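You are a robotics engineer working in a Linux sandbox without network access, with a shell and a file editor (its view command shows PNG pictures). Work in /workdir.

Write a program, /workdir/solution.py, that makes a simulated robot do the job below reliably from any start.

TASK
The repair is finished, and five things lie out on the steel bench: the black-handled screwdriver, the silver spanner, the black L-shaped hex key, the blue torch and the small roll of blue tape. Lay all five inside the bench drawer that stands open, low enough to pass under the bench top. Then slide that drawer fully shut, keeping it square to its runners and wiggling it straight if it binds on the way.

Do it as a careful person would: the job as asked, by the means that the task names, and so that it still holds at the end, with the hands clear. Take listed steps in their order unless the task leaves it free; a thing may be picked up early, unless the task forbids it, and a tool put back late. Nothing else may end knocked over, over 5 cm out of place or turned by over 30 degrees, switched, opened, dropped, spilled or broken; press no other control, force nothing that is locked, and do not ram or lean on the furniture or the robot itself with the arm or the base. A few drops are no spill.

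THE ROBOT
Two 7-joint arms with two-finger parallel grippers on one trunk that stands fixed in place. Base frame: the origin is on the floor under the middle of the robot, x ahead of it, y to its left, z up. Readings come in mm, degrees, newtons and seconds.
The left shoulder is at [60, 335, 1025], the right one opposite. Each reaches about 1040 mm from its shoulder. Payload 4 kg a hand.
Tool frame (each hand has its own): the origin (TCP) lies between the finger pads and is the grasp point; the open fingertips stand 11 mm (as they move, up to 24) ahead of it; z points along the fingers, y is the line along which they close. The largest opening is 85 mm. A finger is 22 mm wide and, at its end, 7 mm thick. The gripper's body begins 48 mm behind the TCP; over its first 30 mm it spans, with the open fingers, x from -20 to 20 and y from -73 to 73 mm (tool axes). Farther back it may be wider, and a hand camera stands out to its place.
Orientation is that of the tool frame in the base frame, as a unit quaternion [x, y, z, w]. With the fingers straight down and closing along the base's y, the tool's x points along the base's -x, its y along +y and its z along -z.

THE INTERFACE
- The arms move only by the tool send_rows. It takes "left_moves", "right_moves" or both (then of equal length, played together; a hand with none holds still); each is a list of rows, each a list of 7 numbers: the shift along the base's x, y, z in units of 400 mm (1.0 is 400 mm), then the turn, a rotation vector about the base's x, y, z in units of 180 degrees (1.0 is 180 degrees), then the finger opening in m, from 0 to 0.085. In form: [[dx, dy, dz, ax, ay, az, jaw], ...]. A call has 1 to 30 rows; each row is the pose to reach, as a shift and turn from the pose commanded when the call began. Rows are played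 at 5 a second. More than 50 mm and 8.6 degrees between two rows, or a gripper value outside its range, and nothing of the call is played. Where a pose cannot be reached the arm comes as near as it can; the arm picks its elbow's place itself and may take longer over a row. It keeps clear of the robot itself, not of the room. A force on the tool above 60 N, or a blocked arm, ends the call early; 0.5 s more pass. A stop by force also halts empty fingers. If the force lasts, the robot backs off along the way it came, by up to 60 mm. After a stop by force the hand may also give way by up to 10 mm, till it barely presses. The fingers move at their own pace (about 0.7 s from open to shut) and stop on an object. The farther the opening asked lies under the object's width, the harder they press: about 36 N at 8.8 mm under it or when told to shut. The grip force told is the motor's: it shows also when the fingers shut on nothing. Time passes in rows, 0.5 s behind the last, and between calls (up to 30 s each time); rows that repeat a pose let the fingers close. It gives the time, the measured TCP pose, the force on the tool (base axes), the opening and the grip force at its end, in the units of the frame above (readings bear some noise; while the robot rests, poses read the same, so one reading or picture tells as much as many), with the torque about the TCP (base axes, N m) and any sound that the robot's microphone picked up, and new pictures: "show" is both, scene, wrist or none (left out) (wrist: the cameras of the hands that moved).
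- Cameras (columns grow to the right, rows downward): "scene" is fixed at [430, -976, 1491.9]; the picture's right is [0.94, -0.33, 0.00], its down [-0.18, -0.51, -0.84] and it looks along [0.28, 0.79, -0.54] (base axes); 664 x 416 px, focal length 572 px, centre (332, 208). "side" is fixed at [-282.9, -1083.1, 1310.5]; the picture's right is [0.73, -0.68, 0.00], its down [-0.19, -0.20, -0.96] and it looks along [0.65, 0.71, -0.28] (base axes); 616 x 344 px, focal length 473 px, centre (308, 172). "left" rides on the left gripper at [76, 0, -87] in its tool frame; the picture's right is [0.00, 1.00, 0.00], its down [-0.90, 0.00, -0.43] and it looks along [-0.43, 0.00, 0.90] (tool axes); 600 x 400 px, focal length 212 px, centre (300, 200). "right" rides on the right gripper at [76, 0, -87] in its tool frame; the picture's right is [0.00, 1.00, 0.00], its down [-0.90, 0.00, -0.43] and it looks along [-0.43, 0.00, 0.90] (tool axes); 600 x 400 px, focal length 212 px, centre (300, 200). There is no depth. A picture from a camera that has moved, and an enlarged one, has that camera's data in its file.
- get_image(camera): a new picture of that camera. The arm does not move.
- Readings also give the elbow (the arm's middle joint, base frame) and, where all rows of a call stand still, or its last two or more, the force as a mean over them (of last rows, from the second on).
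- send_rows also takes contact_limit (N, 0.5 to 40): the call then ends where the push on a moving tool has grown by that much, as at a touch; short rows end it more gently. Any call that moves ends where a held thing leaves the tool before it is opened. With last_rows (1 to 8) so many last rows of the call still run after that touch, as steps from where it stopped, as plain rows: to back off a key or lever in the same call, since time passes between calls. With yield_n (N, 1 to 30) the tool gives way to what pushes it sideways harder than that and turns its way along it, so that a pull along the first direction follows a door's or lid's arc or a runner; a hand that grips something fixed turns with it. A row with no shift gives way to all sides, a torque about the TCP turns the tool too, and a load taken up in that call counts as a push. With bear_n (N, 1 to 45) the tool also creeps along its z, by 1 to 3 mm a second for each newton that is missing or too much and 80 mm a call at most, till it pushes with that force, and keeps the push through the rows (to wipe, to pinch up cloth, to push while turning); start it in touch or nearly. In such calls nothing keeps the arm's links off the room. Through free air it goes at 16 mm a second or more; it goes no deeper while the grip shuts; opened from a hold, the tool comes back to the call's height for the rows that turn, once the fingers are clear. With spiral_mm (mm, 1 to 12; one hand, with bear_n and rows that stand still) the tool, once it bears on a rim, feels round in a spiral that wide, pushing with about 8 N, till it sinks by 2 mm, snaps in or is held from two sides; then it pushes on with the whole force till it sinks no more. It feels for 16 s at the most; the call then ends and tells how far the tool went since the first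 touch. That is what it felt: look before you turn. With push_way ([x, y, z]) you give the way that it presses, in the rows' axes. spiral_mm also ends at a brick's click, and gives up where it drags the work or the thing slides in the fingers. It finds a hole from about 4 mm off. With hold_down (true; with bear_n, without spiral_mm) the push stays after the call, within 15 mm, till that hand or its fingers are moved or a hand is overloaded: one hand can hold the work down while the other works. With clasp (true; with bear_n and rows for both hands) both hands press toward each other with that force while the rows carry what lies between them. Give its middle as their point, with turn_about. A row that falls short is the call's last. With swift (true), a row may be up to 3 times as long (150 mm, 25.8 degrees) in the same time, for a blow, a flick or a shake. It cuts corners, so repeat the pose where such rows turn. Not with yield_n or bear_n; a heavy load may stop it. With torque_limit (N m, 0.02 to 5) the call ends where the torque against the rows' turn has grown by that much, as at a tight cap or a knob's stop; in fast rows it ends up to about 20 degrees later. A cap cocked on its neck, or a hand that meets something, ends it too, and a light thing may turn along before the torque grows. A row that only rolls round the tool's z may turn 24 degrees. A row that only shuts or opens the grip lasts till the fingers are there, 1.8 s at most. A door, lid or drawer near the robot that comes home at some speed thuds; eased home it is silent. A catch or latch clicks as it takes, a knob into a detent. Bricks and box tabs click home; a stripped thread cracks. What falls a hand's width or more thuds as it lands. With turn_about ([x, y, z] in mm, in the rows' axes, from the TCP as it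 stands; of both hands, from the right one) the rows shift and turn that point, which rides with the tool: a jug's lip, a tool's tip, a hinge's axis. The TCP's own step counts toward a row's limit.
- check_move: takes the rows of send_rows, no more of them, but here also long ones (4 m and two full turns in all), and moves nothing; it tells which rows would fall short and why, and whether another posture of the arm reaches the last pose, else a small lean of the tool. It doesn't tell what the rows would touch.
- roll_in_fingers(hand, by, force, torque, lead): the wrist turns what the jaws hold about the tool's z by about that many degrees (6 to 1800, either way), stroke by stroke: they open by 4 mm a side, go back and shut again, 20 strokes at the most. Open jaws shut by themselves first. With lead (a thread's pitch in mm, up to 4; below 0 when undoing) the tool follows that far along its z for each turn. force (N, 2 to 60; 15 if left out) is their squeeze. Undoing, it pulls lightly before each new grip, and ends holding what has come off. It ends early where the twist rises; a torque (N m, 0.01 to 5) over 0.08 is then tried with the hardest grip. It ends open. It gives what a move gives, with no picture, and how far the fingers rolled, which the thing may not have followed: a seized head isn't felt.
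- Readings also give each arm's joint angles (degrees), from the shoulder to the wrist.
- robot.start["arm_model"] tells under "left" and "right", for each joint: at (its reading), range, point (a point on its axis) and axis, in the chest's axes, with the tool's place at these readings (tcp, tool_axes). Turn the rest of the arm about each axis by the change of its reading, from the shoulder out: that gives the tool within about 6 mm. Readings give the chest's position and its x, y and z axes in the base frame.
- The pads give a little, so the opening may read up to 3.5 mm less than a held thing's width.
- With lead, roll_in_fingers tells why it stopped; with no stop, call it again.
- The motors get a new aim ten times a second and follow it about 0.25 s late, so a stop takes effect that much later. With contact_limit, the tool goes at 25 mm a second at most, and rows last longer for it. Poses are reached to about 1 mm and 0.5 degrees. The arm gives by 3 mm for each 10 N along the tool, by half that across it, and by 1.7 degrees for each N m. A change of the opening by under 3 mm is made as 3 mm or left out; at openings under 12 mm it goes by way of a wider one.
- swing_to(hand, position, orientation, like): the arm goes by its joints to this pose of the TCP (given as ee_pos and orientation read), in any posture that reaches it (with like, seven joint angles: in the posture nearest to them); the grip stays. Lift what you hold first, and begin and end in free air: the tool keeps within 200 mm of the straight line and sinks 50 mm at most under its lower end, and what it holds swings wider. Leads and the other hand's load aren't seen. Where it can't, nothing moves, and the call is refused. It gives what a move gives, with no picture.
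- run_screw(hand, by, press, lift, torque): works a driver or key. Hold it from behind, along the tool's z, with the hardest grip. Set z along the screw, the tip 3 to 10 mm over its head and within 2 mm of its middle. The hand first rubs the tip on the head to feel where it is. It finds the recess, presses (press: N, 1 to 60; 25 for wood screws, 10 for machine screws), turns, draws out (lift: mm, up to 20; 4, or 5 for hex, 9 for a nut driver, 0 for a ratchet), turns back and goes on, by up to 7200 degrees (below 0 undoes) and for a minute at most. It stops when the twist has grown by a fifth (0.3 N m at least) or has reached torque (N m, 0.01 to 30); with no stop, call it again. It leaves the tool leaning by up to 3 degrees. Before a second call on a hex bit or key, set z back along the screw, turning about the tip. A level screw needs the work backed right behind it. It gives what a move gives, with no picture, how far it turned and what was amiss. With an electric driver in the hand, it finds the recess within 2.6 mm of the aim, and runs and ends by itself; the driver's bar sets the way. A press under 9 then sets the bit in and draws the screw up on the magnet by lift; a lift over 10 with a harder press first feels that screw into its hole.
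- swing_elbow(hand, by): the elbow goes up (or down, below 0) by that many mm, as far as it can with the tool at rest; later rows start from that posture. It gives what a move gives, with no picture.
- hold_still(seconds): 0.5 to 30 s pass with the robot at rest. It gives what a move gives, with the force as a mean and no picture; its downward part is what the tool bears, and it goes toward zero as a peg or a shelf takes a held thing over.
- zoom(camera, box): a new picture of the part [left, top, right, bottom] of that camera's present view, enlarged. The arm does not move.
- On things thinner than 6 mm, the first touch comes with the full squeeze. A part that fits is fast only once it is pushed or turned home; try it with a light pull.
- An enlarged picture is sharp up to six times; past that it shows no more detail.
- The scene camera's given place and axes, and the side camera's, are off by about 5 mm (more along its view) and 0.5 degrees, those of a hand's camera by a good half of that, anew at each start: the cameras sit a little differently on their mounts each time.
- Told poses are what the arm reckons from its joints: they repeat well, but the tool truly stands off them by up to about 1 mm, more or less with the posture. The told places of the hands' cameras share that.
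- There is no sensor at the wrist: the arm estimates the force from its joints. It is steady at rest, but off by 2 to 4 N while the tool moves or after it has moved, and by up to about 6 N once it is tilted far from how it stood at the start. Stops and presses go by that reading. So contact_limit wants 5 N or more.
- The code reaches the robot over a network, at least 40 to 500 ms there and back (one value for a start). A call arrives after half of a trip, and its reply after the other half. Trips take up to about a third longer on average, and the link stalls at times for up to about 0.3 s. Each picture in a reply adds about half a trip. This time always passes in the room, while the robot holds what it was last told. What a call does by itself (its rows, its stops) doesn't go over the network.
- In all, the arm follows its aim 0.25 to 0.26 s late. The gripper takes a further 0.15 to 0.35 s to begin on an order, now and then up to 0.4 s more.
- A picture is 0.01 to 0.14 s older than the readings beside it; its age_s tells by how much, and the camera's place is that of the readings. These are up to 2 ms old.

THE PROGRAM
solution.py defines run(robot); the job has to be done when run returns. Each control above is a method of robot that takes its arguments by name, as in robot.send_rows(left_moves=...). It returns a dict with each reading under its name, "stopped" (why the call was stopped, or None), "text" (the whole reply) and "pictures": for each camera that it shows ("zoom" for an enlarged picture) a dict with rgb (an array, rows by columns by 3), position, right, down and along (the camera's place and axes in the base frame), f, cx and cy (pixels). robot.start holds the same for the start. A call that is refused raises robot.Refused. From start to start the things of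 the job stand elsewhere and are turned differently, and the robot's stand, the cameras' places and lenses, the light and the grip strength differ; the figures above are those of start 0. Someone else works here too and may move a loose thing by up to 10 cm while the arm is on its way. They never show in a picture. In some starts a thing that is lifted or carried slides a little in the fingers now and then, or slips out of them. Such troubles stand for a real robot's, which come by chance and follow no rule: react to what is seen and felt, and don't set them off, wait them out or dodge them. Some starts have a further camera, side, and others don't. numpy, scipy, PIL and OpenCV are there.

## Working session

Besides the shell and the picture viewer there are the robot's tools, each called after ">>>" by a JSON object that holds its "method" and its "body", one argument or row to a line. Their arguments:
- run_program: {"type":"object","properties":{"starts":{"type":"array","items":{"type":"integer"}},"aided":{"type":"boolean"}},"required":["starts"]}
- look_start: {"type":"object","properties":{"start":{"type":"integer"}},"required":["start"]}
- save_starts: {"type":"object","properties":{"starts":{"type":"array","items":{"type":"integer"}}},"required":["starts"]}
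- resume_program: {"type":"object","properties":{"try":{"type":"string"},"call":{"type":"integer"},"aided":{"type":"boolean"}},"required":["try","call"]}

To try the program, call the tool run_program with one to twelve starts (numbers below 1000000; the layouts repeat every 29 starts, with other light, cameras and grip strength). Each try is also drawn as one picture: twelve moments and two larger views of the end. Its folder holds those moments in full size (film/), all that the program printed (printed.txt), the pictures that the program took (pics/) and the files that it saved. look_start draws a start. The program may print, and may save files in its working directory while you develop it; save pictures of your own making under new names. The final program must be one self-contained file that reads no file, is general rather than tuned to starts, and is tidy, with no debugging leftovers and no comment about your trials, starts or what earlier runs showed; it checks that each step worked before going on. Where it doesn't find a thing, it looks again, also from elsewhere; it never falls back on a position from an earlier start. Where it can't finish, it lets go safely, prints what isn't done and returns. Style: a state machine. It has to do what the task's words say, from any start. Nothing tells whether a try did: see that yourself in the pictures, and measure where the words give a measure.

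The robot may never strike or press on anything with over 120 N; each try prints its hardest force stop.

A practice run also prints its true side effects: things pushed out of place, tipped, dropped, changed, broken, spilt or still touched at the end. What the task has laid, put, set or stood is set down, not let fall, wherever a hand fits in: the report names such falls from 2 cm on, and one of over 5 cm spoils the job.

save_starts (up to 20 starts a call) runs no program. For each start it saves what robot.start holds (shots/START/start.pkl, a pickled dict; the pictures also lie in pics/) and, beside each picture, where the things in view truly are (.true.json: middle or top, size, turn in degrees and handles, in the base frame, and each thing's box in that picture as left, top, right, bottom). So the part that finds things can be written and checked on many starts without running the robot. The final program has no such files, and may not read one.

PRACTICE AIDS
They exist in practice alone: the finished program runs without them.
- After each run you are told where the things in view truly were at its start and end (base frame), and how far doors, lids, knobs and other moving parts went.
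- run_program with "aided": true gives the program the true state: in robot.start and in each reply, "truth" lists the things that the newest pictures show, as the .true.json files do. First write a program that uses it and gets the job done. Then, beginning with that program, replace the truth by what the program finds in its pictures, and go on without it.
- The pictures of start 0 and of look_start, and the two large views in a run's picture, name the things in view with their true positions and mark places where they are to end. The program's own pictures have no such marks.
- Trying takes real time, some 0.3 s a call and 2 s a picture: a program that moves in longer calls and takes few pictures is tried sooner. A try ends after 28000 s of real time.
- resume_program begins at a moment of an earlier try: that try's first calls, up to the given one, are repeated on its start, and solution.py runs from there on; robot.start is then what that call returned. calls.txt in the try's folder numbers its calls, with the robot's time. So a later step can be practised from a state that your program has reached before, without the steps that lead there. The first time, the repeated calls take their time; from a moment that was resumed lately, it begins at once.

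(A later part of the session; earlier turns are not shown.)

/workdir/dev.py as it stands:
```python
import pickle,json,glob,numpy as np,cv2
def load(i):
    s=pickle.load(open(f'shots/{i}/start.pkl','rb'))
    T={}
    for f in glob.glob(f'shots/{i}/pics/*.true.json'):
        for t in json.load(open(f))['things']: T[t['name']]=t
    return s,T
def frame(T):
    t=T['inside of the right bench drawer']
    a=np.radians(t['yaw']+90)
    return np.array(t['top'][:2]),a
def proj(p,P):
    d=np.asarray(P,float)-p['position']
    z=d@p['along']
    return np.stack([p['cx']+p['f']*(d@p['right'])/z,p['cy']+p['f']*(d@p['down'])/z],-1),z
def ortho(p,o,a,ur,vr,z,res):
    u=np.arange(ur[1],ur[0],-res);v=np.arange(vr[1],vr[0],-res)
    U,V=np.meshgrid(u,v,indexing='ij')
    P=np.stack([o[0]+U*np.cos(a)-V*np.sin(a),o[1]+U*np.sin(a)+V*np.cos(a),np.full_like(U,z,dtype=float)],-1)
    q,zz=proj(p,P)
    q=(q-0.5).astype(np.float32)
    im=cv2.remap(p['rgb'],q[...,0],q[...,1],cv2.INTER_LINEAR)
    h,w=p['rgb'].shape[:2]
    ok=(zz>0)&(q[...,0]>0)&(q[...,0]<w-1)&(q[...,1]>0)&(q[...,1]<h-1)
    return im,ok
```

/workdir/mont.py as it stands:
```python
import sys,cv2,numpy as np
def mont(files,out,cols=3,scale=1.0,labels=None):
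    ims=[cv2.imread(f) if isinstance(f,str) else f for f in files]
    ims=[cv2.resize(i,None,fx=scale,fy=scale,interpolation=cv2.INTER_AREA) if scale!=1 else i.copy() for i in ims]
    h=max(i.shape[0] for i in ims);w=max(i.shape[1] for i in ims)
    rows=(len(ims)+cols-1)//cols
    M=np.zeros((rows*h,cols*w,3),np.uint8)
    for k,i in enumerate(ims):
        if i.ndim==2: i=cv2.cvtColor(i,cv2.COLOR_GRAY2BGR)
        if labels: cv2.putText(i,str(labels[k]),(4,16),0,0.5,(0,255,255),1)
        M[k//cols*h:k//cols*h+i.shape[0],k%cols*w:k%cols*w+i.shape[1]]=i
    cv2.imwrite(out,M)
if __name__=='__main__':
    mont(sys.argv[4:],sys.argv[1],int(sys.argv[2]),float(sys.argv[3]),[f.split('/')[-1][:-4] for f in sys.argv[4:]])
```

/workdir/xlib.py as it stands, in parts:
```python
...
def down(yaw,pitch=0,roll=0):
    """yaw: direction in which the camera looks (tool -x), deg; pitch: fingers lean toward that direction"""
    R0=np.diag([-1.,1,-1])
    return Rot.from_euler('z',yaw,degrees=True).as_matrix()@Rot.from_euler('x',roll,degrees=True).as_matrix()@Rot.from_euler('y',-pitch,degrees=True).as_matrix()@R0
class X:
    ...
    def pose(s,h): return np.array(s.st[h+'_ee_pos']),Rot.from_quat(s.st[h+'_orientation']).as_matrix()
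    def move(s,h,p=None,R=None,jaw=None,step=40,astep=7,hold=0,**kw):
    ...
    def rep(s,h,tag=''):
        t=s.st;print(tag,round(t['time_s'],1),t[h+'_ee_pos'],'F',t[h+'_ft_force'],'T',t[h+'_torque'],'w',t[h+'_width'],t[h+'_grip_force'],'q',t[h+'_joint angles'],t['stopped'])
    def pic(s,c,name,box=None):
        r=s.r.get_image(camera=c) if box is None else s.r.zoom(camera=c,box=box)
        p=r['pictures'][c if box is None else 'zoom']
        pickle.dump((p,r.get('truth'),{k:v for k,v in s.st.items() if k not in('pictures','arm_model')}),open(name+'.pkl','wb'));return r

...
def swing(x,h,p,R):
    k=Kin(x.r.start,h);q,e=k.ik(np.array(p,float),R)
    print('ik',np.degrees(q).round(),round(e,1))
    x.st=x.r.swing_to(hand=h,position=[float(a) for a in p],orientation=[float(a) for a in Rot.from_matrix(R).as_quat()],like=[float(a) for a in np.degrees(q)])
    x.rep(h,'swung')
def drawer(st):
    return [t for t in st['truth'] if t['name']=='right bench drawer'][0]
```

>>> {"method": "run_program", "body": {
  "starts": [0,15],
  "aided": true
}}

```text
start 0: the program ran to its end; ended at 58 s after 31 calls; force stops 0; side effects: none; picture: runs/004_start0/film.png
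truly, at the start (base frame, mm): hex key middle [772.0, -339.0, 803.0], turned 117.0 degrees; inside of the right bench drawer top [670.0, -48.0, 639.0], turned -90.0 degrees; cross screwdriver middle [900.0, 219.0, 815.0], turned -82.0 degrees; spanner middle [707.0, 35.0, 804.0], turned -60.0 degrees; insulating tape middle [752.0, 197.0, 809.0], turned 30.0 degrees; torch middle [969.0, -189.0, 822.0], turned 165.0 degrees; right bench drawer middle [568.0, -48.0, 673.0], slid to 260.0 (shut 0.0, open 340.0)
truly, at the end (base frame, mm): hex key middle [772.0, -339.0, 803.0], turned 117.0 degrees; inside of the right bench drawer top [792.0, -48.0, 639.0], turned -90.0 degrees; cross screwdriver middle [900.0, 219.0, 815.0], turned -82.0 degrees; spanner middle [707.0, 35.0, 804.0], turned -60.0 degrees; insulating tape middle [752.0, 197.0, 809.0], turned 30.0 degrees; torch middle [969.0, -189.0, 822.0], turned 165.0 degrees; right bench drawer middle [690.0, -48.0, 673.0], slid to 138.4 (shut 0.0, open 340.0)
truly, parts that move: right bench drawer slides from 0 (shut) to 340 (open) mm: 260 at the start, 138.4 to 260 on the way, 138.4 at the end
25.4] None
yaw-4 24.7 [442.7, -47.4, 737.5] F [4.3, 1.2, 0.8] T [0.12, 0.26, 1.08] w 24.8 35.7 q [37.6, 46.8, 1.8, 100.8, -2.1, 32.4, -127.3] None
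yaw0 26.2 [442.6, -48.2, 737.8] F [2.1, 2.4, 0.2] T [-0.11, -0.15, 0.48] w 23.9 35.8 q [36.6, 46.8, 0.8, 100.7, -1.6, 32.5, -125.2] None
y3 27.8 [442.6, -48.1, 737.7] F [1.6, -1.1, 3.7] T [0.26, 0.3, 0.61] w 23.9 35.8 q [36.8, 47.0, 1.0, 100.4, -1.6, 32.9, -125.2] None
y0 29.4 [442.6, -48.1, 737.7] F [-0.4, 0.1, 4.4] T [-0.18, 0.09, 0.28] w 23.9 35.9 q [37.0, 46.9, 1.1, 100.5, -1.5, 32.8, -125.3] None
y-3 30.9 [442.6, -48.3, 737.7] F [-2.6, 3.4, 3.9] T [-0.32, -0.07, 0.17] w 23.9 36.0 q [36.8, 46.7, 1.0, 101.1, -1.5, 31.9, -125.1] None
y0 32.5 [443.1, -48.2, 737.6] F [-2.5, 2.5, 5.4] T [0.28, 0.17, 0.26] w 23.9 35.9 q [36.9, 46.8, 1.1, 100.9, -1.5, 32.1, -125.1] None
1 248.0 34.2 [453.8, -48.1, 737.8] F [-3.1, 3.5, 5.9] T [0.32, -0.07, 0.01] w 23.9 35.9 q [36.0, 47.5, 0.9, 99.1, -1.5, 33.3, -124.1] None
2 238.8 35.8 [463.3, -47.9, 737.4] F [-4.5, 4.6, 6.8] T [-0.13, -0.26, 0.04] w 23.9 35.2 q [35.2, 48.2, 0.9, 97.1, -1.6, 34.9, -123.4] None
3 229.1 37.6 [472.9, -47.8, 737.4] F [-4.5, 5.0, 6.4] T [0.08, 0.03, 0.1] w 23.9 36.2 q [34.7, 48.9, 1.0, 95.2, -1.5, 36.2, -122.8] None
4 218.6 39.3 [483.1, -47.8, 737.7] F [-4.2, 5.4, 4.7] T [-0.1, -0.35, -0.35] w 23.9 35.9 q [34.3, 49.6, 1.2, 93.3, -1.5, 37.4, -122.3] None
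5 208.4 41.1 [493.4, -47.8, 737.3] F [-4.1, 6.9, 4.5] T [-0.03, -0.29, -0.27] w 23.9 36.0 q [33.6, 50.2, 1.2, 91.6, -1.5, 38.3, -121.6] None
6 198.6 42.6 [503.0, -47.8, 737.3] F [-3.0, 6.3, 5.3] T [0.04, 0.39, 0.21] w 23.9 36.2 q [33.2, 50.8, 1.3, 90.2, -1.6, 38.9, -121.2] None
7 187.9 44.4 [513.7, -48.0, 737.3] F [-4.5, 7.1, 3.3] T [0.13, -0.46, -0.18] w 23.9 35.8 q [32.7, 51.5, 1.5, 88.2, -1.6, 40.1, -120.6] None
8 177.9 46.0 [523.8, -47.8, 737.3] F [-3.5, 6.6, 5.5] T [-0.03, -0.27, -0.25] w 23.9 35.8 q [32.1, 52.3, 1.5, 86.0, -1.6, 41.5, -120.0] None
9 169.5 47.5 [532.3, -48.0, 737.0] F [-3.6, 7.2, 3.3] T [0.15, -0.32, -0.12] w 23.9 35.6 q [31.6, 53.1, 1.5, 84.2, -1.7, 42.7, -119.4] None
10 158.4 49.3 [543.3, -47.7, 737.1] F [-3.9, 8.3, 2.9] T [-0.18, -0.3, -0.21] w 23.9 36.3 q [30.9, 54.1, 1.5, 81.6, -1.8, 44.5, -118.7] None
11 148.9 51.0 [552.9, -48.0, 737.1] F [-4.0, 8.0, 2.4] T [0.09, 0.13, -0.02] w 23.9 36.1 q [29.5, 55.0, 0.0, 79.4, -0.3, 45.9, -119.3] None
12 138.9 52.8 [563.1, -48.0, 737.1] F [-4.0, 8.6, 3.2] T [0.28, 0.0, -0.06] w 23.9 35.6 q [28.9, 55.8, -0.1, 77.3, -0.5, 47.1, -118.5] None

start 15: the program ran to its end; ended at 56 s after 31 calls; force stops 0; side effects: none; picture: runs/004_start15/film.png
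truly, at the start (base frame, mm): hex key middle [765.0, -266.0, 803.0], turned -127.0 degrees; inside of the right bench drawer top [570.0, -48.0, 639.0], turned -90.0 degrees; cross screwdriver middle [835.0, 92.0, 815.0], turned 98.0 degrees; spanner middle [662.0, -68.0, 804.0], turned -85.0 degrees; insulating tape middle [946.0, 146.0, 809.0], turned 173.0 degrees; torch middle [940.0, -169.0, 822.0], turned 47.0 degrees; right bench drawer middle [468.0, -48.0, 673.0], slid to 260.0 (shut 0.0, open 340.0)
truly, at the end (base frame, mm): hex key middle [765.0, -266.0, 803.0], turned -127.0 degrees; cross screwdriver middle [835.0, 92.0, 815.0], turned 98.0 degrees; spanner middle [662.0, -68.0, 804.0], turned -85.0 degrees; insulating tape middle [946.0, 146.0, 809.0], turned 173.0 degrees; torch middle [940.0, -169.0, 822.0], turned 47.0 degrees; right bench drawer middle [590.0, -48.0, 673.0], slid to 138.1 (shut 0.0, open 340.0)
truly, parts that move: right bench drawer slides from 0 (shut) to 340 (open) mm: 260 at the start, 138.1 to 260 on the way, 138.1 at the end
17.4, 738.8] F [2.6, -1.5, 3.1] T [0.42, 0.49, 1.13] w 25.3 34.5 q [22.1, 37.4, 0.9, 133.6, -3.6, 8.9, -110.5] None
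yaw0 25.4 [343.1, -217.9, 738.8] F [-1.0, 4.0, 4.7] T [-0.23, -0.02, 0.7] w 24.3 33.9 q [21.4, 37.4, 0.4, 133.7, -2.8, 8.8, -109.2] None
y3 26.9 [343.4, -217.7, 738.7] F [-0.6, -2.5, 4.4] T [0.24, 0.45, 0.44] w 24.0 33.9 q [22.3, 37.6, 1.0, 133.1, -2.6, 9.9, -109.2] None
y0 28.5 [343.5, -217.8, 738.6] F [-0.5, -2.8, 1.6] T [-0.42, 0.04, 0.08] w 24.0 33.9 q [21.8, 37.6, 0.7, 133.1, -2.5, 9.8, -109.0] None
y-3 30.1 [344.4, -218.0, 738.4] F [-0.9, 5.5, 1.4] T [0.24, 0.55, 0.27] w 24.0 33.9 q [20.5, 37.5, -0.2, 133.8, -2.5, 8.3, -108.4] None
y0 31.6 [344.5, -217.9, 738.4] F [-0.4, 3.6, -0.5] T [0.26, 0.14, -0.01] w 24.0 34.4 q [21.4, 37.5, 0.4, 133.8, -2.6, 8.4, -108.7] None
1 249.4 33.2 [352.8, -218.3, 738.7] F [-2.7, 5.9, 0.1] T [-0.32, -0.02, 0.11] w 24.0 33.8 q [21.0, 37.8, 0.5, 132.0, -2.5, 10.3, -108.2] None
2 238.8 34.9 [363.2, -218.1, 738.5] F [-3.2, 6.2, 0.1] T [-0.23, -0.07, -0.13] w 24.0 33.7 q [20.7, 38.1, 0.9, 130.1, -2.4, 11.9, -107.7] None
3 227.9 36.7 [374.1, -218.1, 738.3] F [-3.8, 6.5, -0.2] T [-0.56, -0.04, -0.01] w 24.0 33.8 q [20.0, 38.5, 0.8, 128.3, -2.3, 13.2, -107.1] None
4 218.5 38.2 [383.7, -218.0, 738.5] F [-2.6, 5.7, -1.0] T [-0.37, 0.06, -0.05] w 24.0 34.0 q [19.5, 38.9, 0.9, 126.7, -2.2, 14.6, -106.7] None
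5 208.2 40.0 [394.0, -218.1, 738.5] F [-2.7, 4.3, -0.9] T [0.38, 0.16, 0.07] w 24.0 33.9 q [19.1, 39.3, 1.0, 124.9, -2.2, 15.9, -106.2] None
6 198.8 41.5 [403.4, -218.1, 738.5] F [-3.3, 4.4, 0.0] T [0.23, 0.2, 0.25] w 24.0 33.8 q [17.8, 39.7, -0.1, 123.1, 0.3, 17.3, -108.2] None
7 188.7 43.3 [413.6, -218.2, 738.5] F [-3.5, 6.4, -1.3] T [-0.44, 0.0, -0.05] w 24.0 33.4 q [17.2, 40.2, -0.2, 121.3, 0.3, 18.6, -107.6] None
8 178.2 45.0 [423.8, -218.0, 738.4] F [-3.6, 5.7, -1.4] T [-0.25, 0.08, -0.19] w 24.0 33.8 q [16.8, 40.7, -0.1, 119.4, 0.2, 20.0, -107.1] None
9 168.4 46.8 [434.0, -218.2, 738.5] F [-3.8, 4.8, -0.8] T [0.18, 0.06, 0.27] w 24.0 33.7 q [16.4, 41.2, -0.1, 117.6, 0.2, 21.3, -106.6] None
10 159.1 48.4 [443.0, -218.2, 738.5] F [-3.8, 4.0, -1.2] T [-0.15, 0.34, -0.07] w 24.0 34.3 q [16.2, 41.6, 0.0, 116.3, 0.2, 21.9, -106.3] None
11 147.6 50.1 [454.5, -218.4, 738.4] F [-3.1, 3.6, -1.1] T [0.35, 0.11, 0.22] w 24.0 33.7 q [15.8, 42.2, 0.1, 114.4, 0.1, 23.0, -105.8] None
12 138.2 51.7 [463.9, -218.4, 738.6] F [-3.1, 2.2, -1.7] T [0.09, -0.22, 0.13] w 24.0 33.7 q [15.4, 42.9, 0.1, 112.2, 0.0, 24.9, -105.4] None
```

```bash
cd /workdir; head -12 runs/004_start0/printed.txt | cut -c1-130; head -12 runs/004_start15/printed.txt | tail -8| cut -c1-130
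cat > solution.py <<'E'
import sys,os
sys.path.insert(0,'/workdir')
from xlib import *
def run(robot):
    x=X(robot)
    T={t['name']:t for t in robot.start['truth']}
    o=np.array(T['inside of the right bench drawer']['top']);o[2]=0
    off={670:0,620:-45}.get(int(o[0]),0)
    x.move('left',[400,500,1100])
    h='right'
    swing(x,h,o+[-300,off,850],down(0,45))
    x.move(h,o+[-310,off,690],down(0,45),jaw=0,contact_limit=15);x.rep(h)
    x.pic(h,'a0')
    for k in range(0,60):
        u=-300+10*k if k<26 else -40+3*(k-26)
        x.move(h,o+[u,off,695],down(0,45),step=5,hold=2,contact_limit=25)
        t=x.st;print(u,drawer(t)['now'],(np.array(t[h+'_ee_pos'])-o).round(1),t[h+'_ft_force'],t[h+'_torque'],t['stopped'],[ (a,t[a]) for a in t if 'sound' in a or 'hear' in a])
        if t['stopped'] or t[h+'_ft_force'][0]<-25: break
    print(x.st['text'][:300])
    x.pic('scene','a1');x.pic('side','a2');x.pic(h,'a3')
    x.move(h,x.pose(h)[0]+[-60,0,20])
    x.pic(h,'a4')
E
```

```text
ik [  36.   27.    0.   89.    0.   64. -126.] 0.0
swung 8.4 [442.6, -47.9, 949.6] F [0.7, -0.4, -1.2] T [0.15, 0.15, -0.06] w 85.1 0.0 q [36.7, 27.3, 0.8, 89.0, -0.5, 63.7, -125.8]
 10.0 [445.9, -47.9, 800.9] F [-0.4, 1.3, -1.1] T [-0.2, -0.05, 0.0] w 55.2 0.1 q [36.9, 40.0, 1.5, 98.8, -1.7, 41.1, -124.5] None
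 14.0 [444.5, -48.1, 737.5] F [-0.8, 0.0, 0.2] T [0.11, -0.14, 0.07] w 55.2 0.1 q [37.5, 47.1, 2.0, 100.1, -2.4, 33.2, -124.2] Non
 16.8 [443.3, -48.3, 737.4] F [-3.2, 0.6, -0.2] T [-0.07, -0.37, -0.05] w 23.9 35.8 q [37.5, 47.1, 1.9, 100.1, -2.4, 33.4, -124.1]
yaw2 18.4 [443.3, -48.3, 737.4] F [-3.4, 0.8, 0.5] T [-0.17, 0.06, -1.01] w 23.9 35.2 q [37.5, 47.0, 1.9, 100.4, -2.3, 32.9, -123.
yaw4 20.0 [444.3, -48.3, 737.7] F [-1.5, 2.4, 0.0] T [-0.15, 0.24, -1.15] w 25.3 35.5 q [35.8, 46.9, -0.4, 100.6, 0.3, 32.4, -122.
yaw0 21.6 [444.2, -48.1, 737.8] F [2.3, 1.4, 0.1] T [-0.1, -0.23, -0.62] w 24.4 35.8 q [36.5, 46.8, 0.6, 100.8, -0.7, 32.1, -124.7
yaw-2 23.1 [443.8, -47.9, 737.8] F [3.0, 2.0, -0.4] T [-0.27, -0.21, 0.2] w 23.9 36.1 q [36.8, 46.7, 0.9, 101.1, -1.1, 31.8, -125.
yaw-4 24.7 [442.7, -47.4, 737.5] F [4.3, 1.2, 0.8] T [0.12, 0.26, 1.08] w 24.8 35.7 q [37.6, 46.8, 1.8, 100.8, -2.1, 32.4, -127.3]
yaw0 26.2 [442.6, -48.2, 737.8] F [2.1, 2.4, 0.2] T [-0.11, -0.15, 0.48] w 23.9 35.8 q [36.6, 46.8, 0.8, 100.7, -1.6, 32.5, -125.2
y3 27.8 [442.6, -48.1, 737.7] F [1.6, -1.1, 3.7] T [0.26, 0.3, 0.61] w 23.9 35.8 q [36.8, 47.0, 1.0, 100.4, -1.6, 32.9, -125.2] No
 16.0 [343.8, -218.1, 738.7] F [-3.0, -0.3, 2.2] T [0.4, 0.25, 0.33] w 24.0 34.0 q [21.1, 37.5, 0.1, 133.3, -1.7, 9.4, -109.5] Non
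yaw2 17.6 [343.9, -218.0, 738.7] F [-2.7, -0.3, 2.0] T [-0.16, 0.43, -0.86] w 24.0 34.3 q [21.5, 37.5, 0.4, 133.5, -1.5, 9.1, -109
yaw4 19.2 [345.1, -217.7, 738.7] F [-2.7, -1.1, -0.7] T [0.59, -0.13, -0.97] w 25.3 34.2 q [21.5, 37.5, 0.3, 133.3, -0.2, 9.2, -10
yaw0 20.7 [345.0, -218.1, 738.8] F [3.0, 0.0, -0.6] T [0.43, -0.18, -0.51] w 24.3 33.7 q [21.1, 37.4, 0.2, 133.7, -1.5, 8.6, -108.
yaw-2 22.3 [343.2, -217.9, 738.9] F [3.4, -1.4, 1.7] T [0.26, 0.41, 0.35] w 24.0 33.7 q [22.0, 37.4, 0.7, 133.9, -2.2, 8.5, -109.3
yaw-4 23.8 [343.0, -217.4, 738.8] F [2.6, -1.5, 3.1] T [0.42, 0.49, 1.13] w 25.3 34.5 q [22.1, 37.4, 0.9, 133.6, -3.6, 8.9, -110.5
yaw0 25.4 [343.1, -217.9, 738.8] F [-1.0, 4.0, 4.7] T [-0.23, -0.02, 0.7] w 24.3 33.9 q [21.4, 37.4, 0.4, 133.7, -2.8, 8.8, -109.2
y3 26.9 [343.4, -217.7, 738.7] F [-0.6, -2.5, 4.4] T [0.24, 0.45, 0.44] w 24.0 33.9 q [22.3, 37.6, 1.0, 133.1, -2.6, 9.9, -109.2] 
```

>>> {"method": "run_program", "body": {
  "starts": [0,5],
  "aided": true
}}

```text
start 0: the program crashed; ended at 4 s after 2 calls; force stops 0; side effects: none; picture: runs/005_start0/film.png
truly, at the start (base frame, mm): hex key middle [772.0, -339.0, 803.0], turned 117.0 degrees; inside of the right bench drawer top [670.0, -48.0, 639.0], turned -90.0 degrees; cross screwdriver middle [900.0, 219.0, 815.0], turned -82.0 degrees; spanner middle [707.0, 35.0, 804.0], turned -60.0 degrees; insulating tape middle [752.0, 197.0, 809.0], turned 30.0 degrees; torch middle [969.0, -189.0, 822.0], turned 165.0 degrees; right bench drawer middle [568.0, -48.0, 673.0], slid to 260.0 (shut 0.0, open 340.0)
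truly, at the end (base frame, mm): hex key middle [772.0, -339.0, 803.0], turned 117.0 degrees; inside of the right bench drawer top [670.0, -48.0, 639.0], turned -90.0 degrees; cross screwdriver middle [900.0, 219.0, 815.0], turned -82.0 degrees; spanner middle [707.0, 35.0, 804.0], turned -60.0 degrees; insulating tape middle [752.0, 197.0, 809.0], turned 30.0 degrees; torch middle [969.0, -189.0, 822.0], turned 165.0 degrees; right bench drawer middle [568.0, -48.0, 673.0], slid to 260.0 (shut 0.0, open 340.0)
truly, parts that move: right bench drawer slides from 0 (shut) to 340 (open) mm: 260 at the start, 260 to 260 on the way, 260 at the end
ik [115.  49.  63. 136.  16.  -3.  94.] 0.0
Traceback (most recent call last):
  File "solution.py", line 11, in run
    swing(x,h,o+[-300,off,850],down(0,45))
    ~~~~~^^^^^^^^^^^^^^^^^^^^^^^^^^^^^^^^^
  File "/workdir/xlib.py", line 64, in swing
    x.st=x.r.swing_to(hand=h,position=[float(a) for a in p],orientation=[float(a) for a in Rot.from_matrix(R).as_quat()],like=[float(a) for a in np.degrees(q)])
         ~~~~~~~~~~~~^^^^^^^^^^^^^^^^^^^^^^^^^^^^^^^^^^^^^^^^^^^^^^^^^^^^^^^^^^^^^^^^^^^^^^^^^^^^^^^^^^^^^^^^^^^^^^^^^^^^^^^^^^^^^^^^^^^^^^^^^^^^^^^^^^^^^^^^^^^
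Refused: it found no way there; nothing moved

start 5: the program ran to its end; ended at 76 s after 42 calls; force stops 0; side effects: none; picture: runs/005_start5/film.png
truly, at the start (base frame, mm): hex key middle [656.0, -265.0, 803.0], turned -92.0 degrees; inside of the right bench drawer top [620.0, 2.0, 639.0], turned -90.0 degrees; cross screwdriver middle [746.0, 340.0, 815.0], turned -8.0 degrees; spanner middle [853.0, -190.0, 804.0], turned 35.0 degrees; insulating tape middle [834.0, 115.0, 809.0], turned 63.0 degrees; torch middle [845.0, -23.0, 822.0], turned -177.0 degrees; right bench drawer middle [518.0, 2.0, 673.0], slid to 260.0 (shut 0.0, open 340.0)
truly, at the end (base frame, mm): hex key middle [656.0, -265.0, 803.0], turned -92.0 degrees; cross screwdriver middle [746.0, 340.0, 815.0], turned -8.0 degrees; spanner middle [853.0, -190.0, 804.0], turned 35.0 degrees; insulating tape middle [834.0, 115.0, 809.0], turned 63.0 degrees; torch middle [845.0, -23.0, 822.0], turned -177.0 degrees; right bench drawer middle [778.0, 2.0, 673.0], slid to -0.0 (shut 0.0, open 340.0)
truly, parts that move: right bench drawer slides from 0 (shut) to 340 (open) mm: 260 at the start, -0 to 260 on the way, -0 at the end
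-7.9] [-0.17, 0.45, -0.13] None []
-230 190.1 [-229.9  -45.1  696.2] [-3.3, -1.4, -5.7] [-0.33, 0.27, 0.05] None []
-220 180.1 [-219.6  -45.3  696.6] [-3.5, -1.5, 0.3] [-0.29, -0.01, 0.02] None []
-210 170.5 [-209.7  -44.3  695.6] [-3.0, -0.7, -0.9] [-0.27, 0.09, 0.09] None []
-200 161.3 [-200.2  -44.1  695.3] [-3.6, 1.0, -0.4] [-0.37, 0.08, -0.08] None []
-190 152.0 [-189.8  -44.8  694.8] [-2.5, 1.0, 1.0] [-0.23, 0.07, 0.03] None []
-180 144.1 [-181.1  -45.8  693.7] [-4.0, 0.6, -1.8] [-0.3, 0.06, -0.12] None []
-170 133.4 [-170.2  -45.9  694. ] [-3.3, -0.5, -2.6] [-0.34, 0.09, -0.01] None []
-160 122.9 [-160.   -45.6  693.9] [-3.3, -0.2, 1.1] [-0.32, 0.17, -0.05] None []
-150 113.8 [-151.   -45.7  694. ] [-3.9, -1.4, -0.3] [-0.29, -0.18, -0.1] None []
-140 103.0 [-140.3  -45.9  693.9] [-3.1, -0.4, -2.4] [-0.43, 0.0, -0.11] None []
-130 92.3 [-129.8  -45.2  694.4] [-3.5, -1.5, -2.6] [-0.46, 0.1, -0.06] None []
-120 81.9 [-120.2  -45.   694.6] [-3.5, -2.3, -8.4] [-0.21, 0.2, 0.15] None []
-110 71.9 [-110.6  -44.8  695.1] [-3.8, -1.4, -1.7] [-0.31, 0.19, -0.03] None []
-100 60.8 [-99.4 -44.8 695.5] [-3.5, -1.0, -2.4] [-0.2, 0.28, 0.03] None []
-90 51.2 [-89.9 -44.5 695.3] [-4.5, -2.2, -1.5] [-0.17, 0.11, 0.04] None []
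-80 40.9 [-79.7 -44.6 695.4] [-3.7, -2.0, -0.9] [-0.2, 0.32, 0.11] None []
-70 30.5 [-69.4 -44.7 695.8] [-2.0, -2.5, 0.4] [-0.2, 0.39, 0.17] None []
-60 20.3 [-59.2 -44.2 695.8] [-2.0, -1.1, -6.6] [-0.32, 0.31, 0.1] None []
-50 10.7 [-49.9 -44.6 695.7] [-2.5, -1.4, 0.1] [-0.32, 0.2, 0.05] None []
-40 0.7 [-39.6 -44.2 695.8] [-3.1, 0.0, 0.6] [-0.36, 0.17, -0.21] None [('heard', 'thud')]
-37 -0.0 [-39.  -44.6 695.8] [-6.4, 0.3, 0.7] [-0.41, 0.18, -0.22] None []
-34 -0.0 [-37.4 -44.3 694.1] [-11.2, 0.8, -2.5] [-0.36, 0.11, -0.09] None []
-31 -0.0 [-35.8 -44.2 692.5] [-16.2, 1.6, 1.1] [-0.38, 0.09, -0.1] None []
-28 -0.0 [-33.3 -44.3 690.1] [-20.7, 1.6, 0.8] [-0.38, 0.07, -0.06] None []
-25 -0.0 [-31.7 -44.5 689. ] [-21.6, 1.6, 0.7] [-0.24, -0.03, -0.03] None []
-22 -0.0 [-29.6 -44.8 686.7] [-4.3, -0.2, 1.0] [-0.19, -0.04, 0.02] stopped in row 5 (right hand): the arm was blocked (hand on something outside); the commanded pose is now the measured one []
time_s: 72.9
left_ee_pos: [400.6, 499.4, 1100.1]
left_orientation: [0.0, 1.0, 0.0, 0.001]
left_ft_force: [-0.5, 0.8, -0.9]
left_mean force: [-0.42, 0.87, -0.68]
left_torque: [-0.22, -0.15, 0.06]
left_width: 85.1
left_grip_force: 0.1
left_joint angles: [-78.6, 35.4, -93.6, 84.9, 35.6, 96.2, 168.6]
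le
```

```bash
cd /workdir/runs/005_start5; head -8 printed.txt | cut -c1-200; ls pics/*.png; python3 ../../mont.py ../../v/a.png 2 1 $(ls pics/*.png | tail -4)
```

```text
ik [ 82.  33.   0. 136.  87.  44.  16.] 0.0
swung 10.5 [320.3, -42.6, 849.8] F [-0.3, 0.4, 1.3] T [0.11, 0.14, -0.06] w 85.1 0.0 q [79.4, 33.1, -2.8, 135.5, 86.8, 45.9, 16.4] None
 17.4 [310.3, -43.9, 696.7] F [0.7, 1.2, 0.5] T [-0.16, 0.02, 0.11] w 0.0 29.6 q [80.8, 63.0, -3.6, 133.1, 110.3, 52.2, -20.0] None
-300 260.0 [-308.2  -45.   696.3] [0.4, 0.8, 0.6] [-0.19, 0.09, 0.05] None []
-290 254.1 [-291.3  -45.2  694.2] [-3.6, 0.7, 1.0] [-0.31, 0.06, -0.1] None []
-280 242.7 [-280.   -45.   693.8] [-3.1, 1.1, 2.2] [-0.44, 0.44, -0.09] None []
-270 233.4 [-270.6  -45.1  693.9] [-3.3, 1.4, 0.3] [-0.38, 0.27, -0.09] None []
-260 222.8 [-259.9  -45.2  694. ] [-3.4, 1.1, -3.0] [-0.38, 0.2, -0.11] None []
pics/000_left.png
pics/000_right.png
pics/000_scene.png
pics/000_side.png
pics/006_right.png
pics/050_scene.png
pics/051_side.png
pics/052_right.png
pics/054_right.png
```

View /workdir/v/a.png

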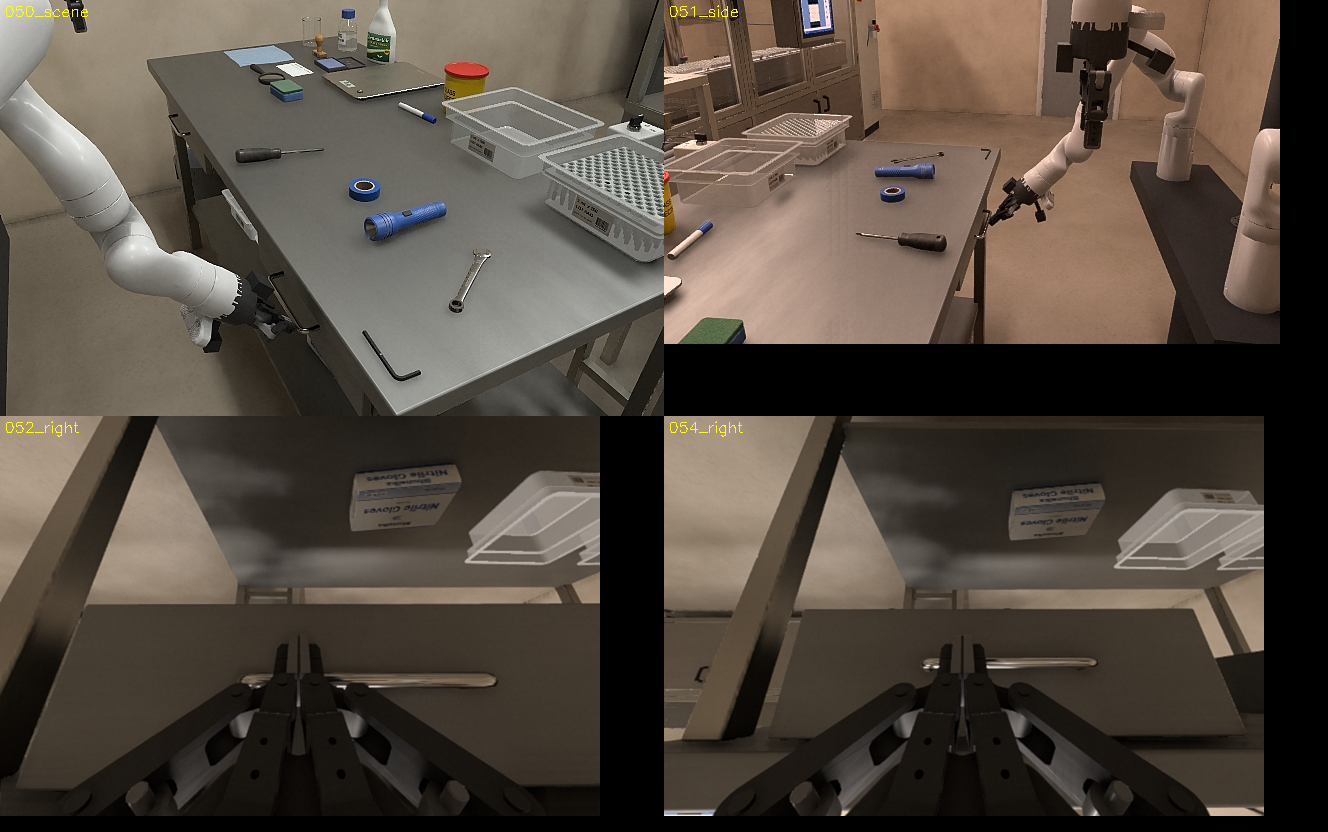

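```bash
cd /workdir; cat > solution.py <<'E'
import sys,os
sys.path.insert(0,'/workdir')
from xlib import *
from dev import proj
def run(robot):
    x=X(robot)
    c=robot.start['pictures']['side']
    h='right'
    p=np.array([520,-300,1030.])
    az=np.degrees(np.arctan2(*(p-c['position'])[1::-1]))
    n=0
    for yaw,jaws in((az+90,(60,)),(az+180,(85,50,20,0))):
        swing(x,h,p,down(yaw))
        for j in jaws:
            x.move(h,p,down(yaw),jaw=j,hold=4)
            q,z=proj(c,p+[0,0,100]);r=c['f']*150/z
            x.pic('side',f'a{n}',[int(q[0]-r*1.2),int(q[1]-r),int(q[0]+r*1.2),int(q[1]+r)]);n+=1
    x.pic('right','f0')
    for j in (10,20,30,40,60,85):
        x.move(h,jaw=j,hold=4);x.pic('right',f'f{j}')
E
```

```text
(no output)
```

>>> {"method": "run_program", "body": {
  "starts": [0]
}}

```text
start 0: the program ran to its end; ended at 38 s after 25 calls; force stops 0; side effects: none; picture: runs/006_start0/film.png
truly, at the start (base frame, mm): hex key middle [772.0, -339.0, 803.0], turned 117.0 degrees; inside of the right bench drawer top [670.0, -48.0, 639.0], turned -90.0 degrees; cross screwdriver middle [900.0, 219.0, 815.0], turned -82.0 degrees; spanner middle [707.0, 35.0, 804.0], turned -60.0 degrees; insulating tape middle [752.0, 197.0, 809.0], turned 30.0 degrees; torch middle [969.0, -189.0, 822.0], turned 165.0 degrees; right bench drawer middle [568.0, -48.0, 673.0], slid to 260.0 (shut 0.0, open 340.0)
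truly, at the end (base frame, mm): hex key middle [772.0, -339.0, 803.0], turned 117.0 degrees; inside of the right bench drawer top [670.0, -48.0, 639.0], turned -90.0 degrees; cross screwdriver middle [900.0, 219.0, 815.0], turned -82.0 degrees; spanner middle [707.0, 35.0, 804.0], turned -60.0 degrees; insulating tape middle [752.0, 197.0, 809.0], turned 30.0 degrees; torch middle [969.0, -189.0, 822.0], turned 165.0 degrees; right bench drawer middle [568.0, -48.0, 673.0], slid to 260.0 (shut 0.0, open 340.0)
truly, parts that move: right bench drawer slides from 0 (shut) to 340 (open) mm: 260 at the start, 260 to 260 on the way, 260 at the end
ik [  4.  22.  -0.  82.   0.  76. -49.] 0.0
swung 5.2 [520.4, -300.0, 1029.8] F [0.7, -0.2, -0.1] T [0.26, 0.16, 0.02] w 85.1 0.1 q [2.5, 21.8, -1.5, 82.2, 0.4, 75.9, -49.5] None
ik [ 4. 22. -0. 82. -0. 76. 41.] 0.0
swung 12.8 [519.9, -300.2, 1029.8] F [-0.1, 0.2, -0.2] T [0.08, -0.03, -0.02] w 60.5 0.1 q [3.0, 21.8, -0.8, 82.2, 0.4, 76.1, 40.2] None
```

```bash
cd /workdir; cat > t2.py <<'E'
from dev import *
from mont import mont
from scipy.spatial.transform import Rotation as Rot
ims=[]
for n in (0,1,2,3,4):
    p,_,st=pickle.load(open(f'runs/006_start0/a{n}.pkl','rb'))
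    o=np.array(st['right_ee_pos']);R=Rot.from_quat(st['right_orientation']).as_matrix()
    ax=R[:,0] if n==0 else R[:,1]
    w=130 if n==0 else 90
    a=np.arange(-w,w,.5);b=np.arange(-230,35,.5);A,B=np.meshgrid(a,b)
    q,_=proj(p,o+A[...,None]*ax+B[...,None]*R[:,2]);q=(q-.5).astype(np.float32)
    im=cv2.remap(p['rgb'],q[...,0],q[...,1],1)[...,::-1]
    im=(255*(im/255.)**.55).astype(np.uint8).copy()
    ov=im.copy()
    for k in range(-120,130,20): cv2.line(ov,(int((k+w)*2),0),(int((k+w)*2),600),(0,255,0) if k else (0,0,255))
    for k in range(-220,35,20): cv2.line(ov,(0,(k+230)*2),(600,(k+230)*2),(0,255,0) if k else (0,0,255))
    im=cv2.addWeighted(im,.7,ov,.3,0)
    ims.append(im)
cv2.imwrite('v/a.png',np.hstack(ims))
E
python3 t2.py
```

```text
(no output)
```

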